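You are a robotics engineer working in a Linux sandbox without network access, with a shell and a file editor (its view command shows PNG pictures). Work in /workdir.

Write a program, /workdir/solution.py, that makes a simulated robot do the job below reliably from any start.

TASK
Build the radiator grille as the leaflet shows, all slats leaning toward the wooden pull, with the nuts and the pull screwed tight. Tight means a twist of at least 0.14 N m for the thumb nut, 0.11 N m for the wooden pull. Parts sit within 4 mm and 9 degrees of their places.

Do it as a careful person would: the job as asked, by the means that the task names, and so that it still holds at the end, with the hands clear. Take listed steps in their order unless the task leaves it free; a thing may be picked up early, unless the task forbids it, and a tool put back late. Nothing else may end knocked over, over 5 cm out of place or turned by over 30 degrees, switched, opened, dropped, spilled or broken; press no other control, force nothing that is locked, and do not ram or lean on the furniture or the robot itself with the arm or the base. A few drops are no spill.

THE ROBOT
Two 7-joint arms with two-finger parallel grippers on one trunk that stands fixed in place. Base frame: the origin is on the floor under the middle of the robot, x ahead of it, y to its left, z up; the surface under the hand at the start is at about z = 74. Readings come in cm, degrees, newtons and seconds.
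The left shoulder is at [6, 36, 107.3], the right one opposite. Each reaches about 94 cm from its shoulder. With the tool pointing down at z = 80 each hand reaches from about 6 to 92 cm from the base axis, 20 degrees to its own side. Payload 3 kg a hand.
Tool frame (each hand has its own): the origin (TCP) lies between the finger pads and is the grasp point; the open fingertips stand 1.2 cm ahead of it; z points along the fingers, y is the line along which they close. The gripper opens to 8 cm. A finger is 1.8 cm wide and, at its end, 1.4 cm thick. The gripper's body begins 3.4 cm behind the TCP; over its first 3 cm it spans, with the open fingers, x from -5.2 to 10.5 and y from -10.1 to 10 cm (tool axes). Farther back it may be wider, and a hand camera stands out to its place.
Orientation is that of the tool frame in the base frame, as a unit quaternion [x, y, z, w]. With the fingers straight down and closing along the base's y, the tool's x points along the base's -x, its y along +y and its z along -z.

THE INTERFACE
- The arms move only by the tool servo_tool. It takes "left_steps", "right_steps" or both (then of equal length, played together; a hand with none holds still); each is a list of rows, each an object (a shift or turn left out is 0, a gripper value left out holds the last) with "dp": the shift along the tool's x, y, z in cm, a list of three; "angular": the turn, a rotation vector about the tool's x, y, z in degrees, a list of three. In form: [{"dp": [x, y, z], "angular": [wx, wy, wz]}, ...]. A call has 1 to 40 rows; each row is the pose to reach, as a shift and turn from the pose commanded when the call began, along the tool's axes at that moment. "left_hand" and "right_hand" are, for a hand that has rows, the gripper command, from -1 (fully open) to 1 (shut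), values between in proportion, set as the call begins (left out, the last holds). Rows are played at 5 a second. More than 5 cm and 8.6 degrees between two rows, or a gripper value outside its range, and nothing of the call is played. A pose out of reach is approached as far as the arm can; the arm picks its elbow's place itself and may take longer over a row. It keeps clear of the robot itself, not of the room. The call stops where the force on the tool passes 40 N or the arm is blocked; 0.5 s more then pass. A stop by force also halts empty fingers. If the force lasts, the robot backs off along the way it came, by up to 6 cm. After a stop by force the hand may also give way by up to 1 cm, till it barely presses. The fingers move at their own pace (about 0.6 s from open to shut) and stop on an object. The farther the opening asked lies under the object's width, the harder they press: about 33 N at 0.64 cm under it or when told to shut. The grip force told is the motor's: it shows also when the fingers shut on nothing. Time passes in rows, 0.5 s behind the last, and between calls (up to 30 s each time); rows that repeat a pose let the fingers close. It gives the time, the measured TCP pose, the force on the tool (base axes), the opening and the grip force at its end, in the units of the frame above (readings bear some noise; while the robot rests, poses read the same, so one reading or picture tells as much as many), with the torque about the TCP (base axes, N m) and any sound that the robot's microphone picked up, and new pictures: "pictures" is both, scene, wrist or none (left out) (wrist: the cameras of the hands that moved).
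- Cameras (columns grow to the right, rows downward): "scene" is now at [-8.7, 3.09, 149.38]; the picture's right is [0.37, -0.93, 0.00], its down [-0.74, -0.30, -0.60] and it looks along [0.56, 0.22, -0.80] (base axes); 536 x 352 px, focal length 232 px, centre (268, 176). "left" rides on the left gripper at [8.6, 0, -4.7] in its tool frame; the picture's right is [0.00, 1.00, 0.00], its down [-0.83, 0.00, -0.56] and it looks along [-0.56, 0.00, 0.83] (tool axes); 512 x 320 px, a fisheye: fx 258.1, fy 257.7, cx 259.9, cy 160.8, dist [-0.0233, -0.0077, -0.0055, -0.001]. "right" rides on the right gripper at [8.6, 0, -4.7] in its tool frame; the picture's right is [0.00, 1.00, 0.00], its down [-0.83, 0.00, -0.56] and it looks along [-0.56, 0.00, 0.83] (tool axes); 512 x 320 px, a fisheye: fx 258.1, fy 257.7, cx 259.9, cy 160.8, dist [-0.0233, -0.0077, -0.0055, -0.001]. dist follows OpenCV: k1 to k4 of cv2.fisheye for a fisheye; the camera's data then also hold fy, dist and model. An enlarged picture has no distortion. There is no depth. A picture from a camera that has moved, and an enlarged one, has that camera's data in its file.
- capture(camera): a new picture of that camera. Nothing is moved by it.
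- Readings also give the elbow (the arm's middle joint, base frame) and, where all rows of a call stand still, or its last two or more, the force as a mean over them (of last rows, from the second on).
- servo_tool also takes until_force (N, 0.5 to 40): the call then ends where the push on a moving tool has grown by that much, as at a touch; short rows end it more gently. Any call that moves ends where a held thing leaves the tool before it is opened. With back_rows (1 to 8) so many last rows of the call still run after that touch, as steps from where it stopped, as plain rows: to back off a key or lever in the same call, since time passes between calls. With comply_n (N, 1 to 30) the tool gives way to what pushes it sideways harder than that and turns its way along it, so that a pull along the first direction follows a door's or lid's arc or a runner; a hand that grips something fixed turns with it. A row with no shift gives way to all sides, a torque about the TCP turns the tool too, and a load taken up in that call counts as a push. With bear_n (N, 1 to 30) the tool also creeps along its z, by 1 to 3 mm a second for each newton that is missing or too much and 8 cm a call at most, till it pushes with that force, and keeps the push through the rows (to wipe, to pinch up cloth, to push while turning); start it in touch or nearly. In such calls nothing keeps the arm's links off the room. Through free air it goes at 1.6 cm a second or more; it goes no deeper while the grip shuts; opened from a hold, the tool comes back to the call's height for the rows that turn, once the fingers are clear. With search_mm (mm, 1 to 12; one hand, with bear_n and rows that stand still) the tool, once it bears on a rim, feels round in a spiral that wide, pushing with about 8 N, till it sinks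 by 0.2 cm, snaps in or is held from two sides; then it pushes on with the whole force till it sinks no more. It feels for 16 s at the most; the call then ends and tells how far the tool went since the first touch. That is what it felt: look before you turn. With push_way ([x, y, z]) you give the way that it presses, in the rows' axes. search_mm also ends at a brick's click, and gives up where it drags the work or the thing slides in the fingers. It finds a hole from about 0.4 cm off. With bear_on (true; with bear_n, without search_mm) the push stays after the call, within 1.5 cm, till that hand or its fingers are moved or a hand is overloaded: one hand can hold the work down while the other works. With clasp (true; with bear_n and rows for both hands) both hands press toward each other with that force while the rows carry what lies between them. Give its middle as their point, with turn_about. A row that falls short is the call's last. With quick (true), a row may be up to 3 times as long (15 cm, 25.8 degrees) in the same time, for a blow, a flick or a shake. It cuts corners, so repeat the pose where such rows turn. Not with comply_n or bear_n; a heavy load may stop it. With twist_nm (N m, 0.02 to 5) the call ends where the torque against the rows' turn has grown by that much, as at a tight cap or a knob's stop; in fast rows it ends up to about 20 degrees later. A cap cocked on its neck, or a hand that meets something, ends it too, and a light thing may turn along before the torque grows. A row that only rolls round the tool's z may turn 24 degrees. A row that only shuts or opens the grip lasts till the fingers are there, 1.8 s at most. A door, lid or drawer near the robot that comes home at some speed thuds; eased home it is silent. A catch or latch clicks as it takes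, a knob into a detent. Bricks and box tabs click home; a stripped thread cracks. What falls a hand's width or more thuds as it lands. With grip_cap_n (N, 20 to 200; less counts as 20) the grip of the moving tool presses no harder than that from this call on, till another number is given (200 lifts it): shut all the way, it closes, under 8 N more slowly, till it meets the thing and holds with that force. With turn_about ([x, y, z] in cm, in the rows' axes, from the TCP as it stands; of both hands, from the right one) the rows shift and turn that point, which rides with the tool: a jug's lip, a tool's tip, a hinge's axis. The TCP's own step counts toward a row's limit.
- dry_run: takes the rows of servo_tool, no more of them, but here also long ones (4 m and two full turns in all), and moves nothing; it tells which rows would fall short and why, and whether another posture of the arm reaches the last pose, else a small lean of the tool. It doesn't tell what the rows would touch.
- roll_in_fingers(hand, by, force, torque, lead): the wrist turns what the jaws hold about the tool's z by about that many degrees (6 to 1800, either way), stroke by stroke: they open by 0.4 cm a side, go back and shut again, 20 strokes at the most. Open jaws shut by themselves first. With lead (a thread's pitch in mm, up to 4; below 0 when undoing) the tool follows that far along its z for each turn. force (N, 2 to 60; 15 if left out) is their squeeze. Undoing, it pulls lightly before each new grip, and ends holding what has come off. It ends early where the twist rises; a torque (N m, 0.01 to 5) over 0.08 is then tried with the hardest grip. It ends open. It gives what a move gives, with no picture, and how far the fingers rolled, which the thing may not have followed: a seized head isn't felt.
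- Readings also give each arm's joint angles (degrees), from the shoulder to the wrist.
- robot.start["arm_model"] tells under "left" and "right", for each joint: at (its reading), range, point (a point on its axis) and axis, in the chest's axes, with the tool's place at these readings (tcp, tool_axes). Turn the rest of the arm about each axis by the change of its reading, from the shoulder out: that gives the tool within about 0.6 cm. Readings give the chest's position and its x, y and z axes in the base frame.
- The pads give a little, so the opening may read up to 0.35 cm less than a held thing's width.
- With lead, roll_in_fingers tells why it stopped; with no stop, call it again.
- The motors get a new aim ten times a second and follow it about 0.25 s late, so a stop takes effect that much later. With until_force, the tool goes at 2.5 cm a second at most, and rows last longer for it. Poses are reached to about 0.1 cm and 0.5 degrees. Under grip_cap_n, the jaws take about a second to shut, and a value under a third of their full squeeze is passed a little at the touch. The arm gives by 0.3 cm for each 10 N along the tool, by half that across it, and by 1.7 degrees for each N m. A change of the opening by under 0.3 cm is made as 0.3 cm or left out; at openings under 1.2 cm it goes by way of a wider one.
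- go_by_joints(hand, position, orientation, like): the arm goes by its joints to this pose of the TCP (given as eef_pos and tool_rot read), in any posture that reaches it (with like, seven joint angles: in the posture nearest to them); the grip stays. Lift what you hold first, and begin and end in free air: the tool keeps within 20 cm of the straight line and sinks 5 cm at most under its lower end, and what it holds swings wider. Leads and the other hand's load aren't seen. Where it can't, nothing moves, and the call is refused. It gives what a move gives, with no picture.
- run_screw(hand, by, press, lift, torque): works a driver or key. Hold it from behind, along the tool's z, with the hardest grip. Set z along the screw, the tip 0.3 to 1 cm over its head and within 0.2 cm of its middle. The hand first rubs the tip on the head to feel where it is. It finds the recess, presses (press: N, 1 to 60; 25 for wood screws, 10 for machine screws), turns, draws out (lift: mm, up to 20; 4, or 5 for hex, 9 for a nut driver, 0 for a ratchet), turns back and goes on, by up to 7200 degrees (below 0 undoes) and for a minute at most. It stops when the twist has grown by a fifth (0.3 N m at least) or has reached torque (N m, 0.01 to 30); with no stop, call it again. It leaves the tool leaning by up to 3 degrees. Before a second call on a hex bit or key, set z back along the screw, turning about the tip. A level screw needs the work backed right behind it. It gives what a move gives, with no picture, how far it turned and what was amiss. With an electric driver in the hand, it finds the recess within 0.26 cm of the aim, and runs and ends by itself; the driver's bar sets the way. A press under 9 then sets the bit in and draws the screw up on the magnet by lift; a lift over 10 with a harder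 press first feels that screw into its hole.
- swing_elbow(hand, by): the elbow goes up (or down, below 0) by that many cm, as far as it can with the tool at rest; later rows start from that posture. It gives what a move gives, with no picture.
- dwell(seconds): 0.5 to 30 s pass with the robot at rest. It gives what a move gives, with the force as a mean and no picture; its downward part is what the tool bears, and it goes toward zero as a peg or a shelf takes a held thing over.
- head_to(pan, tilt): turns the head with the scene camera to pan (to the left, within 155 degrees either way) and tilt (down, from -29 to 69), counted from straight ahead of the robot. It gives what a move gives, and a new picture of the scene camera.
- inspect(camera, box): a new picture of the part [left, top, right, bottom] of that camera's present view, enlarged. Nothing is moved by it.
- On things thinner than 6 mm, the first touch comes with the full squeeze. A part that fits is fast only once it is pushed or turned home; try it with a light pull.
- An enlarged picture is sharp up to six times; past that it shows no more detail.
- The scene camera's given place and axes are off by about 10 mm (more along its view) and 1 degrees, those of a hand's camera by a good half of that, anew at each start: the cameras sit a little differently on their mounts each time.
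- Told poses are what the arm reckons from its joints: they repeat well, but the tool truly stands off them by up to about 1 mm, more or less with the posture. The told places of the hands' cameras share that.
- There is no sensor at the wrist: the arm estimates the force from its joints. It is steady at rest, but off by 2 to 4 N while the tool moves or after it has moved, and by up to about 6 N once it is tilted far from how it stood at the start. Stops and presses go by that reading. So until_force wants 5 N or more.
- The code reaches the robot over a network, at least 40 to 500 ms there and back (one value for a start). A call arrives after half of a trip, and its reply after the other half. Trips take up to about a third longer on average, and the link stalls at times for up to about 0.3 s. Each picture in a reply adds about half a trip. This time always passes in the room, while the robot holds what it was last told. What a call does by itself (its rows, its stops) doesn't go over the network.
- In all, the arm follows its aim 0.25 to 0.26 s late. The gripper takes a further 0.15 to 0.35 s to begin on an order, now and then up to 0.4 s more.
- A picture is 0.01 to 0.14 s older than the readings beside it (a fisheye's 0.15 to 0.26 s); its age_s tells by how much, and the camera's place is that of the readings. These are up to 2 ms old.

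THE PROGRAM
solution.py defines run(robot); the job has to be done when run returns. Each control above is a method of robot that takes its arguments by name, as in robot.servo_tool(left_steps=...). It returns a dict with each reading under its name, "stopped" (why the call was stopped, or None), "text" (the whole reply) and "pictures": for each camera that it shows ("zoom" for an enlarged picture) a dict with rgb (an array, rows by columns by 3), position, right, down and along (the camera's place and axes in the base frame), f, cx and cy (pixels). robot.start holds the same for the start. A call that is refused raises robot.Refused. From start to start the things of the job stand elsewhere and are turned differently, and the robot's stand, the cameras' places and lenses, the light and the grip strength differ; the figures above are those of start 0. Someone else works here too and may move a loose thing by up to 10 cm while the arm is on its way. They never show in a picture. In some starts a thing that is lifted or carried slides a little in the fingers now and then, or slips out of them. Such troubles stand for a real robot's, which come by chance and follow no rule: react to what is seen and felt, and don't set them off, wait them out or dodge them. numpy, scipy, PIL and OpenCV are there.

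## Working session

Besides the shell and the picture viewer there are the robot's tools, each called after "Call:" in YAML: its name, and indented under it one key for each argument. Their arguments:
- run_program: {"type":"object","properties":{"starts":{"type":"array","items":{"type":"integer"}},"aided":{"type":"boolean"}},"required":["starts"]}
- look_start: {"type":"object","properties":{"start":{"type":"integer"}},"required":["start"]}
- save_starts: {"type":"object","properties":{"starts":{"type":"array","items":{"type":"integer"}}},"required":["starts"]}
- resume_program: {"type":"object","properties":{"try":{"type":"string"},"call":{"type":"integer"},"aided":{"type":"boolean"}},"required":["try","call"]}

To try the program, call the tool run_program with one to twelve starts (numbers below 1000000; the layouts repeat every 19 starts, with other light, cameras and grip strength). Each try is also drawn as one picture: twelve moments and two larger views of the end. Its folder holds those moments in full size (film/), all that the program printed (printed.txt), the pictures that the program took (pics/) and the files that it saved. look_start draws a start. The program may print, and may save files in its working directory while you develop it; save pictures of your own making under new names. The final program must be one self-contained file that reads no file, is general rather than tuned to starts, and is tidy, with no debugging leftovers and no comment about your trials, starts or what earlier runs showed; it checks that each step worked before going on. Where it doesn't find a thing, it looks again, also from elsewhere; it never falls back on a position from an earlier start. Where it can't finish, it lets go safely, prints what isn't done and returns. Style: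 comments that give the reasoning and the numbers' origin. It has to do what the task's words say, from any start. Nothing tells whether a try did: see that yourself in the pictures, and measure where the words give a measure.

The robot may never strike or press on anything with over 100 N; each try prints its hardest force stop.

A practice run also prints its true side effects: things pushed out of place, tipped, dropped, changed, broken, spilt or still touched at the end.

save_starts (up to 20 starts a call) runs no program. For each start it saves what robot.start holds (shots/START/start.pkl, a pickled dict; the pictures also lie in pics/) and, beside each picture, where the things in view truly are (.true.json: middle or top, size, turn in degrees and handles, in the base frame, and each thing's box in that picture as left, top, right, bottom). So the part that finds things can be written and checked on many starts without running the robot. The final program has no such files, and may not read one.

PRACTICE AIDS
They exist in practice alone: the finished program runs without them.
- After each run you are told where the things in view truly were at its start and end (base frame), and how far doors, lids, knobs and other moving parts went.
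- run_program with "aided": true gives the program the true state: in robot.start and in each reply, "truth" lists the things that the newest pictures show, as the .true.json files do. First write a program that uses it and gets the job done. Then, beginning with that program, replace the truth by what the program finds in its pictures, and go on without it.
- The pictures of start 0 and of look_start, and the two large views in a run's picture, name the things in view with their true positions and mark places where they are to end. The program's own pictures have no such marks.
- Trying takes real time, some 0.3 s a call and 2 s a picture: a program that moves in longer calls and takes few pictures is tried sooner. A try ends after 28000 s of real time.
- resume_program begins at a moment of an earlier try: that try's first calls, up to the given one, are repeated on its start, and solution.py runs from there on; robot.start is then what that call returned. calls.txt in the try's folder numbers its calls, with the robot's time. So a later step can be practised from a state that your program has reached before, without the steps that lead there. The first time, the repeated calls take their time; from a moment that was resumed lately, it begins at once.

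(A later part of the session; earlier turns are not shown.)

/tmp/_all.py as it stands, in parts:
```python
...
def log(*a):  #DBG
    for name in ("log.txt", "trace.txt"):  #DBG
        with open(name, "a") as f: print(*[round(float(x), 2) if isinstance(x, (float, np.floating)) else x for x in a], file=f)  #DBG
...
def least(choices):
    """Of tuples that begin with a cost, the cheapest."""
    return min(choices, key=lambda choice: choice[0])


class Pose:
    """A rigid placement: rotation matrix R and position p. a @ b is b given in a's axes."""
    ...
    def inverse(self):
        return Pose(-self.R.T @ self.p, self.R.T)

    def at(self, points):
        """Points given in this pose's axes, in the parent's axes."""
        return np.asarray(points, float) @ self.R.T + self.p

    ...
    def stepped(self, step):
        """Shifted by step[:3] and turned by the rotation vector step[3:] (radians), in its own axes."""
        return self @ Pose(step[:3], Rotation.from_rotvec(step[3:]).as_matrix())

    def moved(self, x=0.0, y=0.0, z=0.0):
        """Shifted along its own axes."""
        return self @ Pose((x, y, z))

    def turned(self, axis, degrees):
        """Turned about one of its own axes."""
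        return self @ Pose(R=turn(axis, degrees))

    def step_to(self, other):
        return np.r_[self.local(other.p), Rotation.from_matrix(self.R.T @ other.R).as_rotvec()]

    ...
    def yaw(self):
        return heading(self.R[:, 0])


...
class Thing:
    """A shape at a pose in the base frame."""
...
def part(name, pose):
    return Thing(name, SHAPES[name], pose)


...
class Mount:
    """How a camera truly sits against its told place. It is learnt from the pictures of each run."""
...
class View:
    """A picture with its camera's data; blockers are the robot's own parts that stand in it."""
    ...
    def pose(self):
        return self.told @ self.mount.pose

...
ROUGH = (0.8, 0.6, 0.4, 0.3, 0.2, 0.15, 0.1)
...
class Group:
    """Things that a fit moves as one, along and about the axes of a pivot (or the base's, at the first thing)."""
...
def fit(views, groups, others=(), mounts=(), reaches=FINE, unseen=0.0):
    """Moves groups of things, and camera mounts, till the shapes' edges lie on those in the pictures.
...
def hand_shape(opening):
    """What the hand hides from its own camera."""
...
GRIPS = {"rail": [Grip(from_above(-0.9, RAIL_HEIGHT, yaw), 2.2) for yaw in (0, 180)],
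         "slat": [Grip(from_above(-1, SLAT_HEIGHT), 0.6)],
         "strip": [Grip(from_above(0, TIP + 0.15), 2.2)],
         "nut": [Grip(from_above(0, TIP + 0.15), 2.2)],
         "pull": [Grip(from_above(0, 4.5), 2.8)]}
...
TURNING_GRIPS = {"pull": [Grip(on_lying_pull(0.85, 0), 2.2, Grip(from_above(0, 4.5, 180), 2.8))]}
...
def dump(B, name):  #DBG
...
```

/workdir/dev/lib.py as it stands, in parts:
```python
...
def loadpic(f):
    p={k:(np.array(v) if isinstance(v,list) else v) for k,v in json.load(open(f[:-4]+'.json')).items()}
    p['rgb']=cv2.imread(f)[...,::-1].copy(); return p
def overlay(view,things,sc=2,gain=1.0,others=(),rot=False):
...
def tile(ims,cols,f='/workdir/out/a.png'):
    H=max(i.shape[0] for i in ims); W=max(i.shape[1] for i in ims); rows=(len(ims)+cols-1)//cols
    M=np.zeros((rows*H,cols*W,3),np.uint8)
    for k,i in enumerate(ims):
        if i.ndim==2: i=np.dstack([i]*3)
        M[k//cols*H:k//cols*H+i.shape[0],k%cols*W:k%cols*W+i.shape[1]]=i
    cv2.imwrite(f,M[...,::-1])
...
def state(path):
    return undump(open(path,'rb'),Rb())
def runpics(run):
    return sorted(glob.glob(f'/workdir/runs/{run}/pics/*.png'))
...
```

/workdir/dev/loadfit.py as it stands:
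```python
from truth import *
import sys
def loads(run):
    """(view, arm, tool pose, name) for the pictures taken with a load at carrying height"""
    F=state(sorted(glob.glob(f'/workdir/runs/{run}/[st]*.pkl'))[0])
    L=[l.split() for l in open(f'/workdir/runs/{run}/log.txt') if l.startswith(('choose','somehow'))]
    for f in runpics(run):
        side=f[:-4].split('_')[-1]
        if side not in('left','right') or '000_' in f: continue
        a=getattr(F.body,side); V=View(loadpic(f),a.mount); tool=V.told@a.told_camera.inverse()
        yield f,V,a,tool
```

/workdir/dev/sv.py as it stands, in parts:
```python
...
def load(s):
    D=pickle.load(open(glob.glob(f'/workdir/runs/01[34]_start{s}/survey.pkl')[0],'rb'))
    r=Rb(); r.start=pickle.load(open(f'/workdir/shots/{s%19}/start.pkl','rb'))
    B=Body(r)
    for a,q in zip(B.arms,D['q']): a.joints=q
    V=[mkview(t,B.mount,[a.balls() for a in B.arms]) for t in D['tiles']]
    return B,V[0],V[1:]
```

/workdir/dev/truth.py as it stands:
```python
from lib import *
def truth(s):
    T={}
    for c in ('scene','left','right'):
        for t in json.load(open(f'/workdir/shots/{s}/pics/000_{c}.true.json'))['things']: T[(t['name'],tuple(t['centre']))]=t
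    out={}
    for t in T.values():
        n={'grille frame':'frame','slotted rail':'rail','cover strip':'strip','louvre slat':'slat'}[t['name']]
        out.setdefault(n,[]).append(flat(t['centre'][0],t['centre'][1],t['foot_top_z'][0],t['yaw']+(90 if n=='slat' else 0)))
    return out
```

```bash
cd /workdir/dev; cat > loadbench.py <<'E'
from loadfit import *
import time
W={'rail':2.15,'slat':0.5,'strip':2.15,'nut':2.1}
def collect():
    out=[]
    for run in ('025_start10','025_start2','025_start3','025_start9'):
        names=[l.split()[2] for l in open(f'/workdir/runs/{run}/log.txt') if l.startswith('choose')]
        seq=[]; 
        for l in open(f'/workdir/runs/{run}/log.txt'):
            if l.startswith(('choose','somehow')): name=l.split()[2]
            if l.startswith('  load'): seq.append(name)
        prev=None; pics=[]
        for f,V,a,tool in loads(run):
            # a load picture is the first whole picture at carrying height after a low one
            if prev is not None and prev<86.5 and 87.5<tool.p[2]<88.5 and prevd>4: pics.append((f,V,a,tool))
            prevd=9; prev=tool.p[2]
        for f,V,a,tool in pics:
            best=[]
            for name in W:
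                V.blockers=[Thing('hand',hand_shape(W[name]),tool)]
                for k,g in enumerate(GRIPS[name]):
                    t=part(name,tool@g.pose.inverse()); s,=fit([V],[Group([t],np.array([0.5,0.3,0.3,0.005,0.05,0.01]),tool)],reaches=ROUGH); best.append((-s,name,k))
            s,name,k=min(best)
            if -s>0.55: out.append((f,a.side,a.mount.pose.p,a.mount.pose.R,tool.p,tool.R,name,k))
    pickle.dump(out,open('/workdir/out/loads.pkl','wb'))
def cases(kind):
    for f,side,p,R,tp,tR,name,k in pickle.load(open('/workdir/out/loads.pkl','rb')):
        if name!=kind: continue
        m=Mount(1,1); m.pose=Pose(p,R); tool=Pose(tp,tR)
        yield f,View(loadpic(f),m,[Thing('hand',hand_shape(W[name]),tool)]),tool,GRIPS[name][k]
def bench(kind,fitter,n=10,show=False,amp=1):
    rng=np.random.default_rng(0); ok=[];sh=[];yaw=[]
    for f,V,tool,g in cases(kind):
        res=[]
        for i in range(n):
            d=rng.normal(0,1,6)*[0.2,0.03,0.15,0,0.04,0]*(i>0)*amp
            t=part(kind,tool.stepped(d)@g.pose.inverse()); s=fitter(V,t,tool)
            res.append((s,Pose().step_to(tool.inverse()@t.pose@g.pose)))
        s,b=max(res,key=lambda r:r[0]); good=[np.abs((r[1]-b)*[1,1,1,0,10,16]).max()<0.1 for r in res]
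        ok+=good; sh.append(s); yaw.append(np.degrees(b[5]))
        if show: print(f[14:],round(s,2),b[:3],np.degrees(b[3:]),np.mean(good),np.array([r[0] for r in res]).round(2))
    print(kind,'n',len(sh),'converged',np.mean(ok).round(2),'share',np.mean(sh).round(2),min(sh).round(2),'yaw rms',np.sqrt(np.mean(np.square(yaw))).round(2))
SP=np.array([0.5,0.3,0.3,0.005,0.05,0.01])
def plain(V,t,tool): return fit([V],[Group([t],SP,tool)],reaches=ROUGH)[0]
E
./r <<'E'
from loadbench import *
collect()
for k in W: bench(k,plain,show=k in('rail',))
E
```

```text
025_start10/pics/121_right.png 0.95 [-0.125 -0.114 -0.024] [ 0.017  0.045 -0.033] 0.8 [0.95 0.95 0.72 0.95 0.95 0.95 0.95 0.79 0.95 0.95]
025_start10/pics/146_right.png 0.96 [-0.118 -0.119 -0.036] [-0.01   0.316  0.125] 1.0 [0.96 0.96 0.96 0.96 0.96 0.96 0.96 0.96 0.96 0.95]
025_start2/pics/070_right.png 0.98 [0.18  0.01  0.012] [ 0.018 -0.024  0.123] 0.7 [0.97 0.89 0.98 0.59 0.83 0.97 0.97 0.97 0.98 0.98]
025_start2/pics/095_right.png 0.98 [ 0.136 -0.003  0.027] [ 0.026 -0.121 -0.056] 0.8 [0.97 0.98 0.97 0.79 0.97 0.97 0.97 0.97 0.97 0.78]
025_start3/pics/070_right.png 0.96 [-0.118 -0.083 -0.002] [-0.033  0.016  0.033] 1.0 [0.96 0.96 0.96 0.96 0.96 0.96 0.96 0.96 0.96 0.96]
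025_start3/pics/096_right.png 0.97 [-0.095 -0.085 -0.028] [-0.025  0.21  -0.103] 1.0 [0.97 0.97 0.97 0.97 0.97 0.97 0.97 0.97 0.97 0.97]
025_start9/pics/070_right.png 0.98 [ 0.079 -0.085 -0.07 ] [-0.01   0.335  0.196] 0.9 [0.98 0.98 0.98 0.98 0.98 0.98 0.98 0.79 0.98 0.98]
025_start9/pics/096_left.png 0.92 [ 0.103 -0.077  0.209] [0.007 0.358 0.022] 0.8 [0.92 0.9  0.92 0.92 0.9  0.92 0.92 0.92 0.71 0.75]
rail n 8 converged 0.88 share 0.96 0.92 yaw rms 0.1
slat n 32 converged 0.45 share 0.96 0.87 yaw rms 0.1
strip n 8 converged 0.31 share 0.93 0.71 yaw rms 0.14
nut n 11 converged 0.3 share 0.96 0.76 yaw rms 0.0
```

```bash
cd /workdir/dev; ./r <<'E'
from loadbench import *
rng=np.random.default_rng(0)
ims=[]
for kind,idx in (('slat',(0,7,20)),('strip',(0,3)),('nut',(1,))):
  for j,(f,V,tool,g) in enumerate(cases(kind)):
    if j not in idx: continue
    print(f)
    for i in range(6):
        d=rng.normal(0,1,6)*[0.2,0.03,0.15,0,0.04,0]*(i>0)
        t=part(kind,tool.stepped(d)@g.pose.inverse()); s=plain(V,t,tool); b=Pose().step_to(tool.inverse()@t.pose@g.pose)
        print('  ',d[[0,2]],round(np.degrees(d[4]),1),'->',round(s,2),b[:3],np.degrees(b[3:]))
        if i==0: ims.append(overlay(V,[t],1.25,1.2))
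tile(ims,3)
E
```

```text
/workdir/runs/025_start2/pics/120_left.png
   [0. 0.] -0.0 -> 0.88 [ 0.141 -0.175 -0.11 ] [0.006 0.236 0.089]
   [ 0.261 -0.106] -1.4 -> 0.89 [ 0.152 -0.169 -0.187] [ 0.019 -0.08   0.073]
   [-0.465 -0.187] -1.2 -> 0.9 [ 0.151 -0.169 -0.195] [ 0.015 -0.12   0.071]
   [ 0.082 -0.019] -1.5 -> 0.88 [ 0.144 -0.174 -0.14 ] [0.009 0.001 0.088]
   [ 0.181 -0.112] -1.0 -> 0.88 [ 0.151 -0.17  -0.182] [ 0.019 -0.031  0.078]
   [-0.202 -0.024] 0.5 -> 0.88 [ 0.141 -0.175 -0.112] [0.007 0.273 0.09 ]
/workdir/runs/025_start2/pics/327_left.png
   [-0.  0.] -0.0 -> 0.91 [ 0.025 -0.154 -0.109] [ 0.014 -0.129  0.117]
   [0.269 0.04 ] 3.3 -> 0.85 [ 0.448 -0.155  0.07 ] [0.031 4.528 0.223]
   [0.36  0.054] -0.0 -> 0.84 [ 0.507 -0.154 -0.025] [0.026 2.125 0.196]
   [-0.258  0.064] -2.7 -> 0.78 [-0.118 -0.154  0.148] [ 0.041 -3.929  0.173]
   [-0.087  0.261] 0.8 -> 0.9 [-0.013 -0.159  0.111] [-0.003  0.265  0.14 ]
   [0.317 0.095] 0.1 -> 0.75 [ 0.286 -0.151  0.148] [ 0.03  -0.434  0.148]
/workdir/runs/025_start3/pics/345_left.png
   [0. 0.] -0.0 -> 1.0 [-0.068  0.021 -0.022] [-0.002 -0.405  0.013]
   [0.01  0.028] -0.9 -> 0.98 [-0.07   0.019 -0.018] [-0.002 -0.464  0.024]
   [-0.256  0.087] -1.7 -> 0.98 [-0.079  0.019  0.015] [-0.002 -0.471  0.018]
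   [-0.057 -0.065] 0.6 -> 0.98 [-0.063  0.021 -0.043] [-0.002 -0.403  0.015]
   [ 0.032 -0.201] 1.2 -> 0.98 [-0.049  0.022 -0.104] [-0.002 -0.501  0.03 ]
   [-0.033  0.131] -1.6 -> 1.0 [-0.081  0.018  0.028] [-0.002 -0.428  0.023]
/workdir/runs/025_start10/pics/070_right.png
   [-0. -0.] -0.0 -> 0.74 [-0.    -0.107 -0.1  ] [ 0.    -0.063 -0.151]
   [0.139 0.213] 1.9 -> 0.8 [ 0.118 -0.077  0.041] [ 0.002  0.791 -0.301]
   [0.158 0.011] -0.3 -> 0.84 [ 0.159 -0.101 -0.078] [ 0.    -0.307 -0.095]
   [-0.285 -0.085] -2.4 -> 0.76 [-0.275 -0.124 -0.18 ] [-0.001 -0.884 -0.037]
   [ 0.072 -0.002] 3.2 -> 0.75 [ 0.067 -0.1   -0.035] [ 0.003  0.634 -0.201]
   [-0.473  0.051] 0.9 -> 0.81 [-0.477 -0.09  -0.048] [ 0.001 -0.131 -0.139]
/workdir/runs/025_start2/pics/417_left.png
   [ 0. -0.] -0.0 -> 0.9 [-0.    -0.127 -0.047] [0.002 0.87  0.112]
   [-0.058 -0.127] -0.0 -> 0.88 [-0.06  -0.123 -0.068] [0.001 0.714 0.084]
   [ 0.06  -0.178] 1.2 -> 0.88 [ 0.068 -0.123 -0.068] [0.001 0.791 0.085]
   [-0.106  0.272] 0.2 -> 1.0 [-0.102 -0.148  0.049] [0.003 1.414 0.221]
   [0.329 0.16 ] 2.1 -> 0.98 [ 0.313 -0.141  0.018] [0.002 1.442 0.204]
   [ 0.123 -0.221] -4.4 -> 0.87 [ 0.108 -0.09  -0.237] [-0.007 -1.169 -0.231]
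/workdir/runs/025_start2/pics/443_right.png
   [-0.  0.] -0.0 -> 0.96 [0.079 0.006 0.031] [ 0.002 -0.615 -0.   ]
   [-0.095  0.053] -4.5 -> 0.97 [-0.004  0.016  0.104] [ 0.001 -2.632 -0.   ]
   [ 0.217 -0.042] -2.9 -> 0.96 [0.079 0.007 0.035] [ 0.001 -1.533  0.   ]
   [-0.095 -0.1  ] -3.7 -> 0.97 [0.044 0.011 0.062] [ 0.001 -1.94  -0.   ]
   [0.161 0.025] -1.1 -> 0.96 [0.081 0.006 0.031] [ 0.002 -0.958 -0.   ]
   [ 0.027 -0.118] -0.4 -> 0.96 [0.103 0.005 0.013] [ 0.003 -0.684 -0.   ]
```

View /workdir/out/a.png

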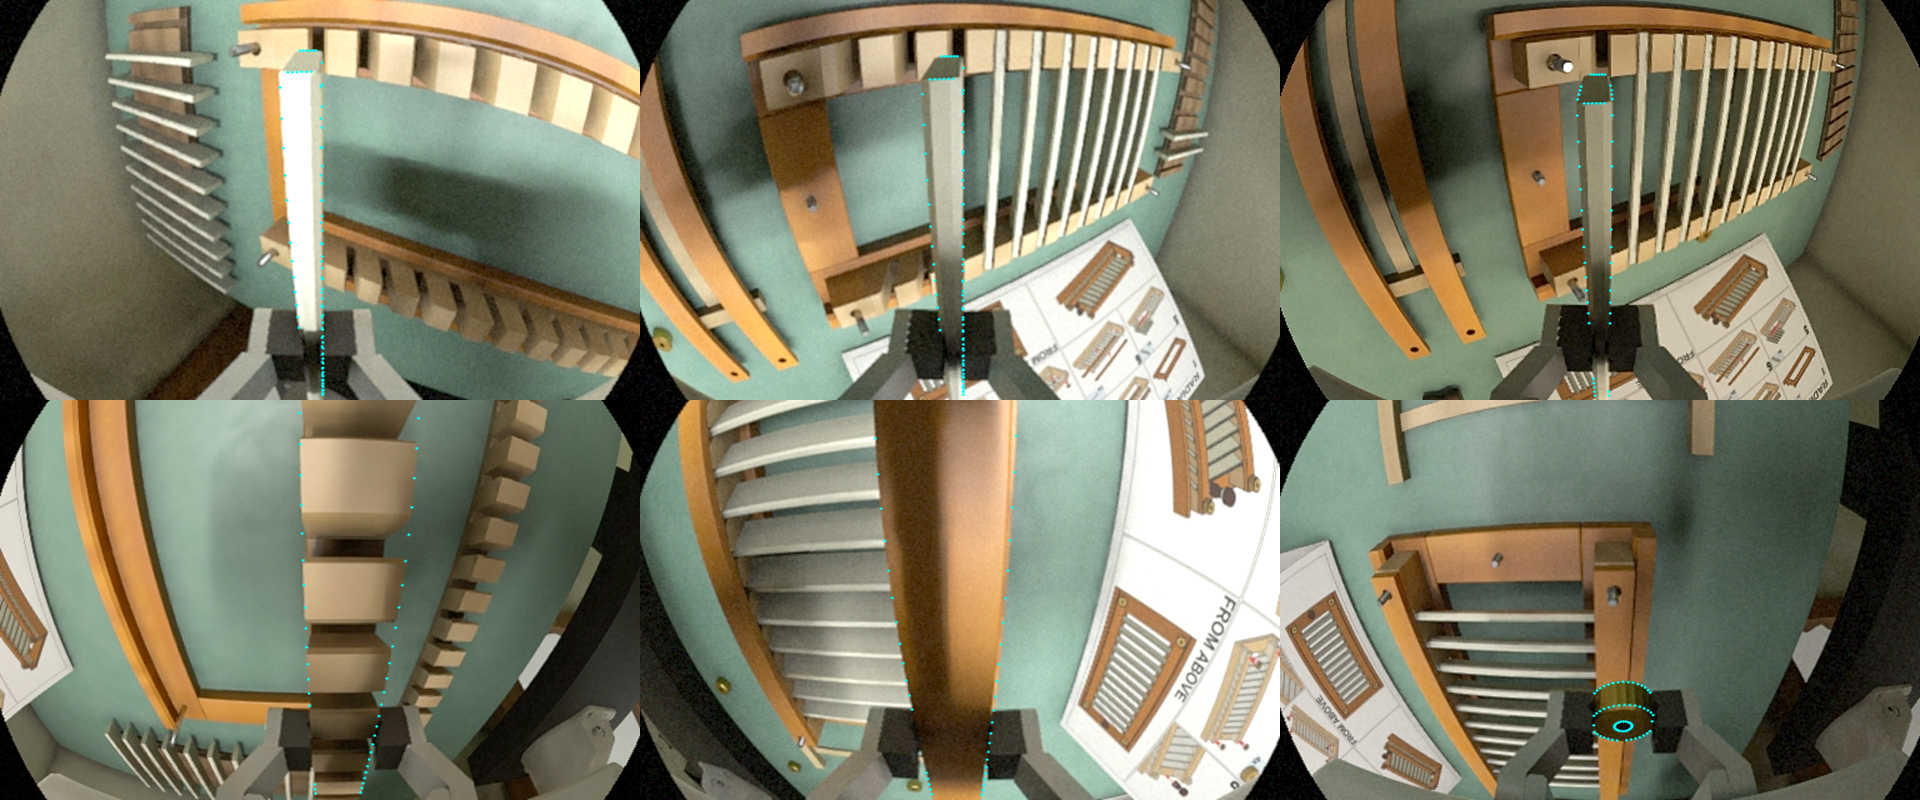

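```bash
cd /workdir/dev; ./r <<'E'
from loadbench import *
import time
def multi(starts,reaches=ROUGH,bonus=0.02):
    def f(V,t,tool):
        hold=tool.inverse()@t.pose; res=[]
        for k,(x,z,p) in enumerate(starts):
            t.pose=tool.moved(x,0,z).turned(Y,p)@hold
            s,=fit([V],[Group([t],SP,tool)],reaches=reaches); res.append((-s-bonus*(k==0),s,t.pose))
            if s>0.97: break
        _,s,t.pose=least(res); return s
    return f
def bench2(kind,fitter,n=6):
    rng=np.random.default_rng(0); err=[]; t0=time.time()
    for f,V,tool,g in cases(kind):
        t=part(kind,tool@g.pose.inverse()); multi([(0,0,0)]+list(product((-.3,0,.3),(-.2,0,.2),(-3,0,3))))(V,t,tool); ref=t.pose
        for i in range(n):
            d=rng.normal(0,1,6)*[0.2,0.03,0.15,0,0.04,0]
            t.pose=tool.stepped(d)@tool.inverse()@ref; fitter(V,t,tool)
            L=16 if kind=='rail' else 8
            e=np.abs(tool.R.T@(t.pose.at([(L,0,0),(-L,0,0)])-ref.at([(L,0,0),(-L,0,0)])).T).max(1); err.append(e)
    err=np.array(err); print(kind,'x>0.1',(err[:,0]>0.1).mean().round(2),'x>0.2',(err[:,0]>0.2).mean().round(2),'z>0.3',(err[:,2]>0.3).mean().round(2),'y',err[:,1].max().round(2),'%.0fs'%(time.time()-t0))
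for name,F in (('plain',plain),('5',multi([(0,0,0),(.3,0,0),(-.3,0,0),(0,0,4),(0,0,-4)])),('9',multi([(0,0,0)]+list(product((-.25,.25),(-.2,.2),(-3,3)))))):
    print(name)
    for k in ('rail','slat'): bench2(k,F,8 if k=='rail' else 4)
E
```

```text
plain
rail x>0.1 0.06 x>0.2 0.02 z>0.3 0.08 y 0.07 4s
slat x>0.1 0.17 x>0.2 0.12 z>0.3 0.18 y 0.19 8s
5
rail x>0.1 0.0 x>0.2 0.0 z>0.3 0.0 y 0.02 6s
slat x>0.1 0.1 x>0.2 0.08 z>0.3 0.12 y 0.12 12s
9
rail x>0.1 0.0 x>0.2 0.0 z>0.3 0.0 y 0.02 9s
slat x>0.1 0.06 x>0.2 0.03 z>0.3 0.1 y 0.19 15s
```

```bash
cd /workdir/dev; ./r <<'E'
F=state('/workdir/runs/025_start3/t671.pkl'); a=F.body.right
fs=runpics('025_start3'); print([os.path.basename(f) for f in fs[-32:]])
ims=[]
for f in fs[-32:]:
    if 'zoom' in f: continue
    side=f[:-4].split('_')[-1]; b=getattr(F.body,side); V=View(loadpic(f),b.mount); tool=V.told@b.told_camera.inverse()
    print(os.path.basename(f),tool.p,tool.R[:,2])
    if tool.R[2,2]>-0.9:
        t=part('pull',tool@TURNING_GRIPS['pull'][0].pose.inverse()); V.blockers=[Thing('hand',hand_shape(2.1),tool)]
        print(fit([V],[Group([t],np.array([0.5,0.3,0.3,0.005,0.05,0.01]),tool)],reaches=ROUGH))
        ims.append(overlay(V,[t],3,1.2)[400:,400:1150])
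tile(ims,2)
E
```

```text
['479_zoom.png', '483_left.png', '489_left.png', '496_zoom.png', '554_zoom.png', '559_zoom.png', '562_right.png', '568_right.png', '575_zoom.png', '621_zoom.png', '626_zoom.png', '629_left.png', '643_zoom.png', '646_left.png', '652_left.png', '659_zoom.png', '714_zoom.png', '719_zoom.png', '722_right.png', '731_right.png', '732_left.png', '733_right.png', '746_zoom.png', '747_zoom.png', '748_zoom.png', '749_zoom.png', '753_zoom.png', '756_left.png', '764_left.png', '775_right.png', '784_zoom.png', '834_zoom.png']
483_left.png [ 44.855 -30.004  77.855] [-0.003 -0.003 -1.   ]
489_left.png [62.241 -3.788 88.032] [-0.002 -0.002 -1.   ]
562_right.png [ 56.125 -27.223  77.879] [ 0.003  0.    -1.   ]
568_right.png [48.034 28.852 88.029] [-0.001 -0.001 -1.   ]
629_left.png [69.121 13.42  78.039] [-0.208  0.002 -0.978]
646_left.png [39.134  0.058 77.758] [ 0.001  0.    -1.   ]
652_left.png [63.132 28.651 88.017] [-0.003 -0.001 -1.   ]
722_right.png [ 78.418 -22.467  77.935] [-0.002  0.001 -1.   ]
731_right.png [54.202  0.264 90.76 ] [ 0.334  0.587 -0.738]
[np.float64(0.8032786885245902)]
732_left.png [58.244  7.549 99.218] [-0.334 -0.59  -0.735]
[np.float64(0.32098765432098764)]
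733_right.png [54.202  0.264 90.76 ] [ 0.334  0.587 -0.738]
[np.float64(0.7903225806451613)]
756_left.png [37.138 -2.451 77.885] [ 0.004  0.003 -1.   ]
764_left.png [54.219 -0.321 90.74 ] [ 0.335 -0.584 -0.739]
[np.float64(0.9259259259259259)]
775_right.png [54.892 -4.224 88.019] [-0.001  0.003 -1.   ]
```

View /workdir/out/a.png

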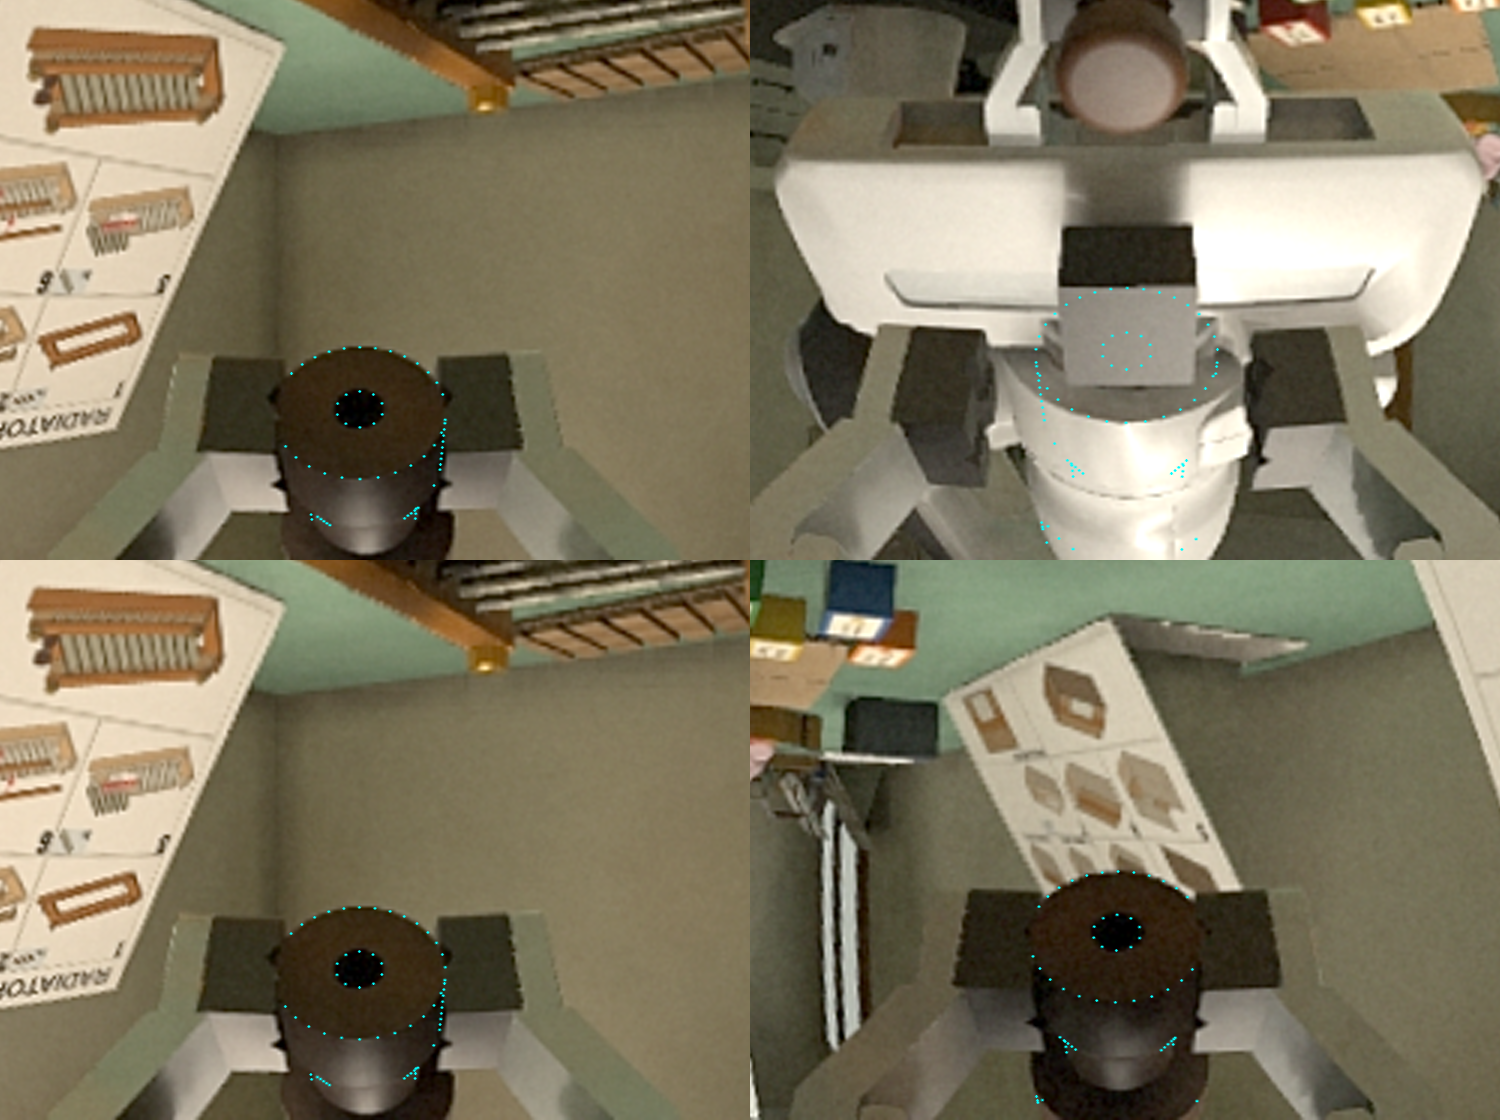

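```bash
cd /workdir/dev; ./r <<'E'
from loadbench import *
for f,V,a,tool in loads('025_start10'):
    if '165' not in f: continue
    V.blockers=[Thing('hand',hand_shape(2.15),tool)]; res=[]
    for x,z,p in product((-.3,0,.3),(-.3,0,.3),(-8,-5,-2,2,5,8)):
        t=part('rail',tool.moved(x,0,z).turned(Y,p)@GRIPS['rail'][0].pose.inverse()); s=plain(V,t,tool); res.append((-s,t))
    res.sort(key=lambda r:r[0])
    for s,t in res[:3]:
        b=Pose().step_to(tool.inverse()@t.pose@GRIPS['rail'][0].pose); print(-s,b[:3],np.degrees(b[3:]), t.pose.at([(16.2,0,0),(-16.2,0,0)])[:,2]-74)
E
grep -h -B1 -A3 "short [1-9]" /workdir/runs/022_*/log.txt | cut -c1-140 | head -40
```

```text
0.88 [ 0.552 -0.12   0.059] [ 0.001 -4.782  0.124] [6.325 3.601]
0.88 [ 0.552 -0.12   0.059] [-0.002 -4.704  0.124] [6.302 3.621]
0.88 [ 0.557 -0.12   0.055] [-0.003 -4.592  0.119] [6.272 3.654]
   [servo_tool 112s] stopped in row 14 (left hand): the force on the tool changed by as much as was asked; the commanded pose now lies on th
short 3.53
short 0.05
confirm 0.92 [ 0.05  0.01 -0.04 -0.   -0.   -0.  ]
choose left slat [54.81 49.76 74.6 ] grip [-1.   0.   2.4] -89 seat [-13.63   0.     2.1 ] -1 cost 2.41
--
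   [servo_tool 86s] stopped in row 15 (right hand): the force on the tool changed by as much as was asked; the commanded pose now lies on th
short 3.12
short 0.2
short 0.16
short 0.1
```

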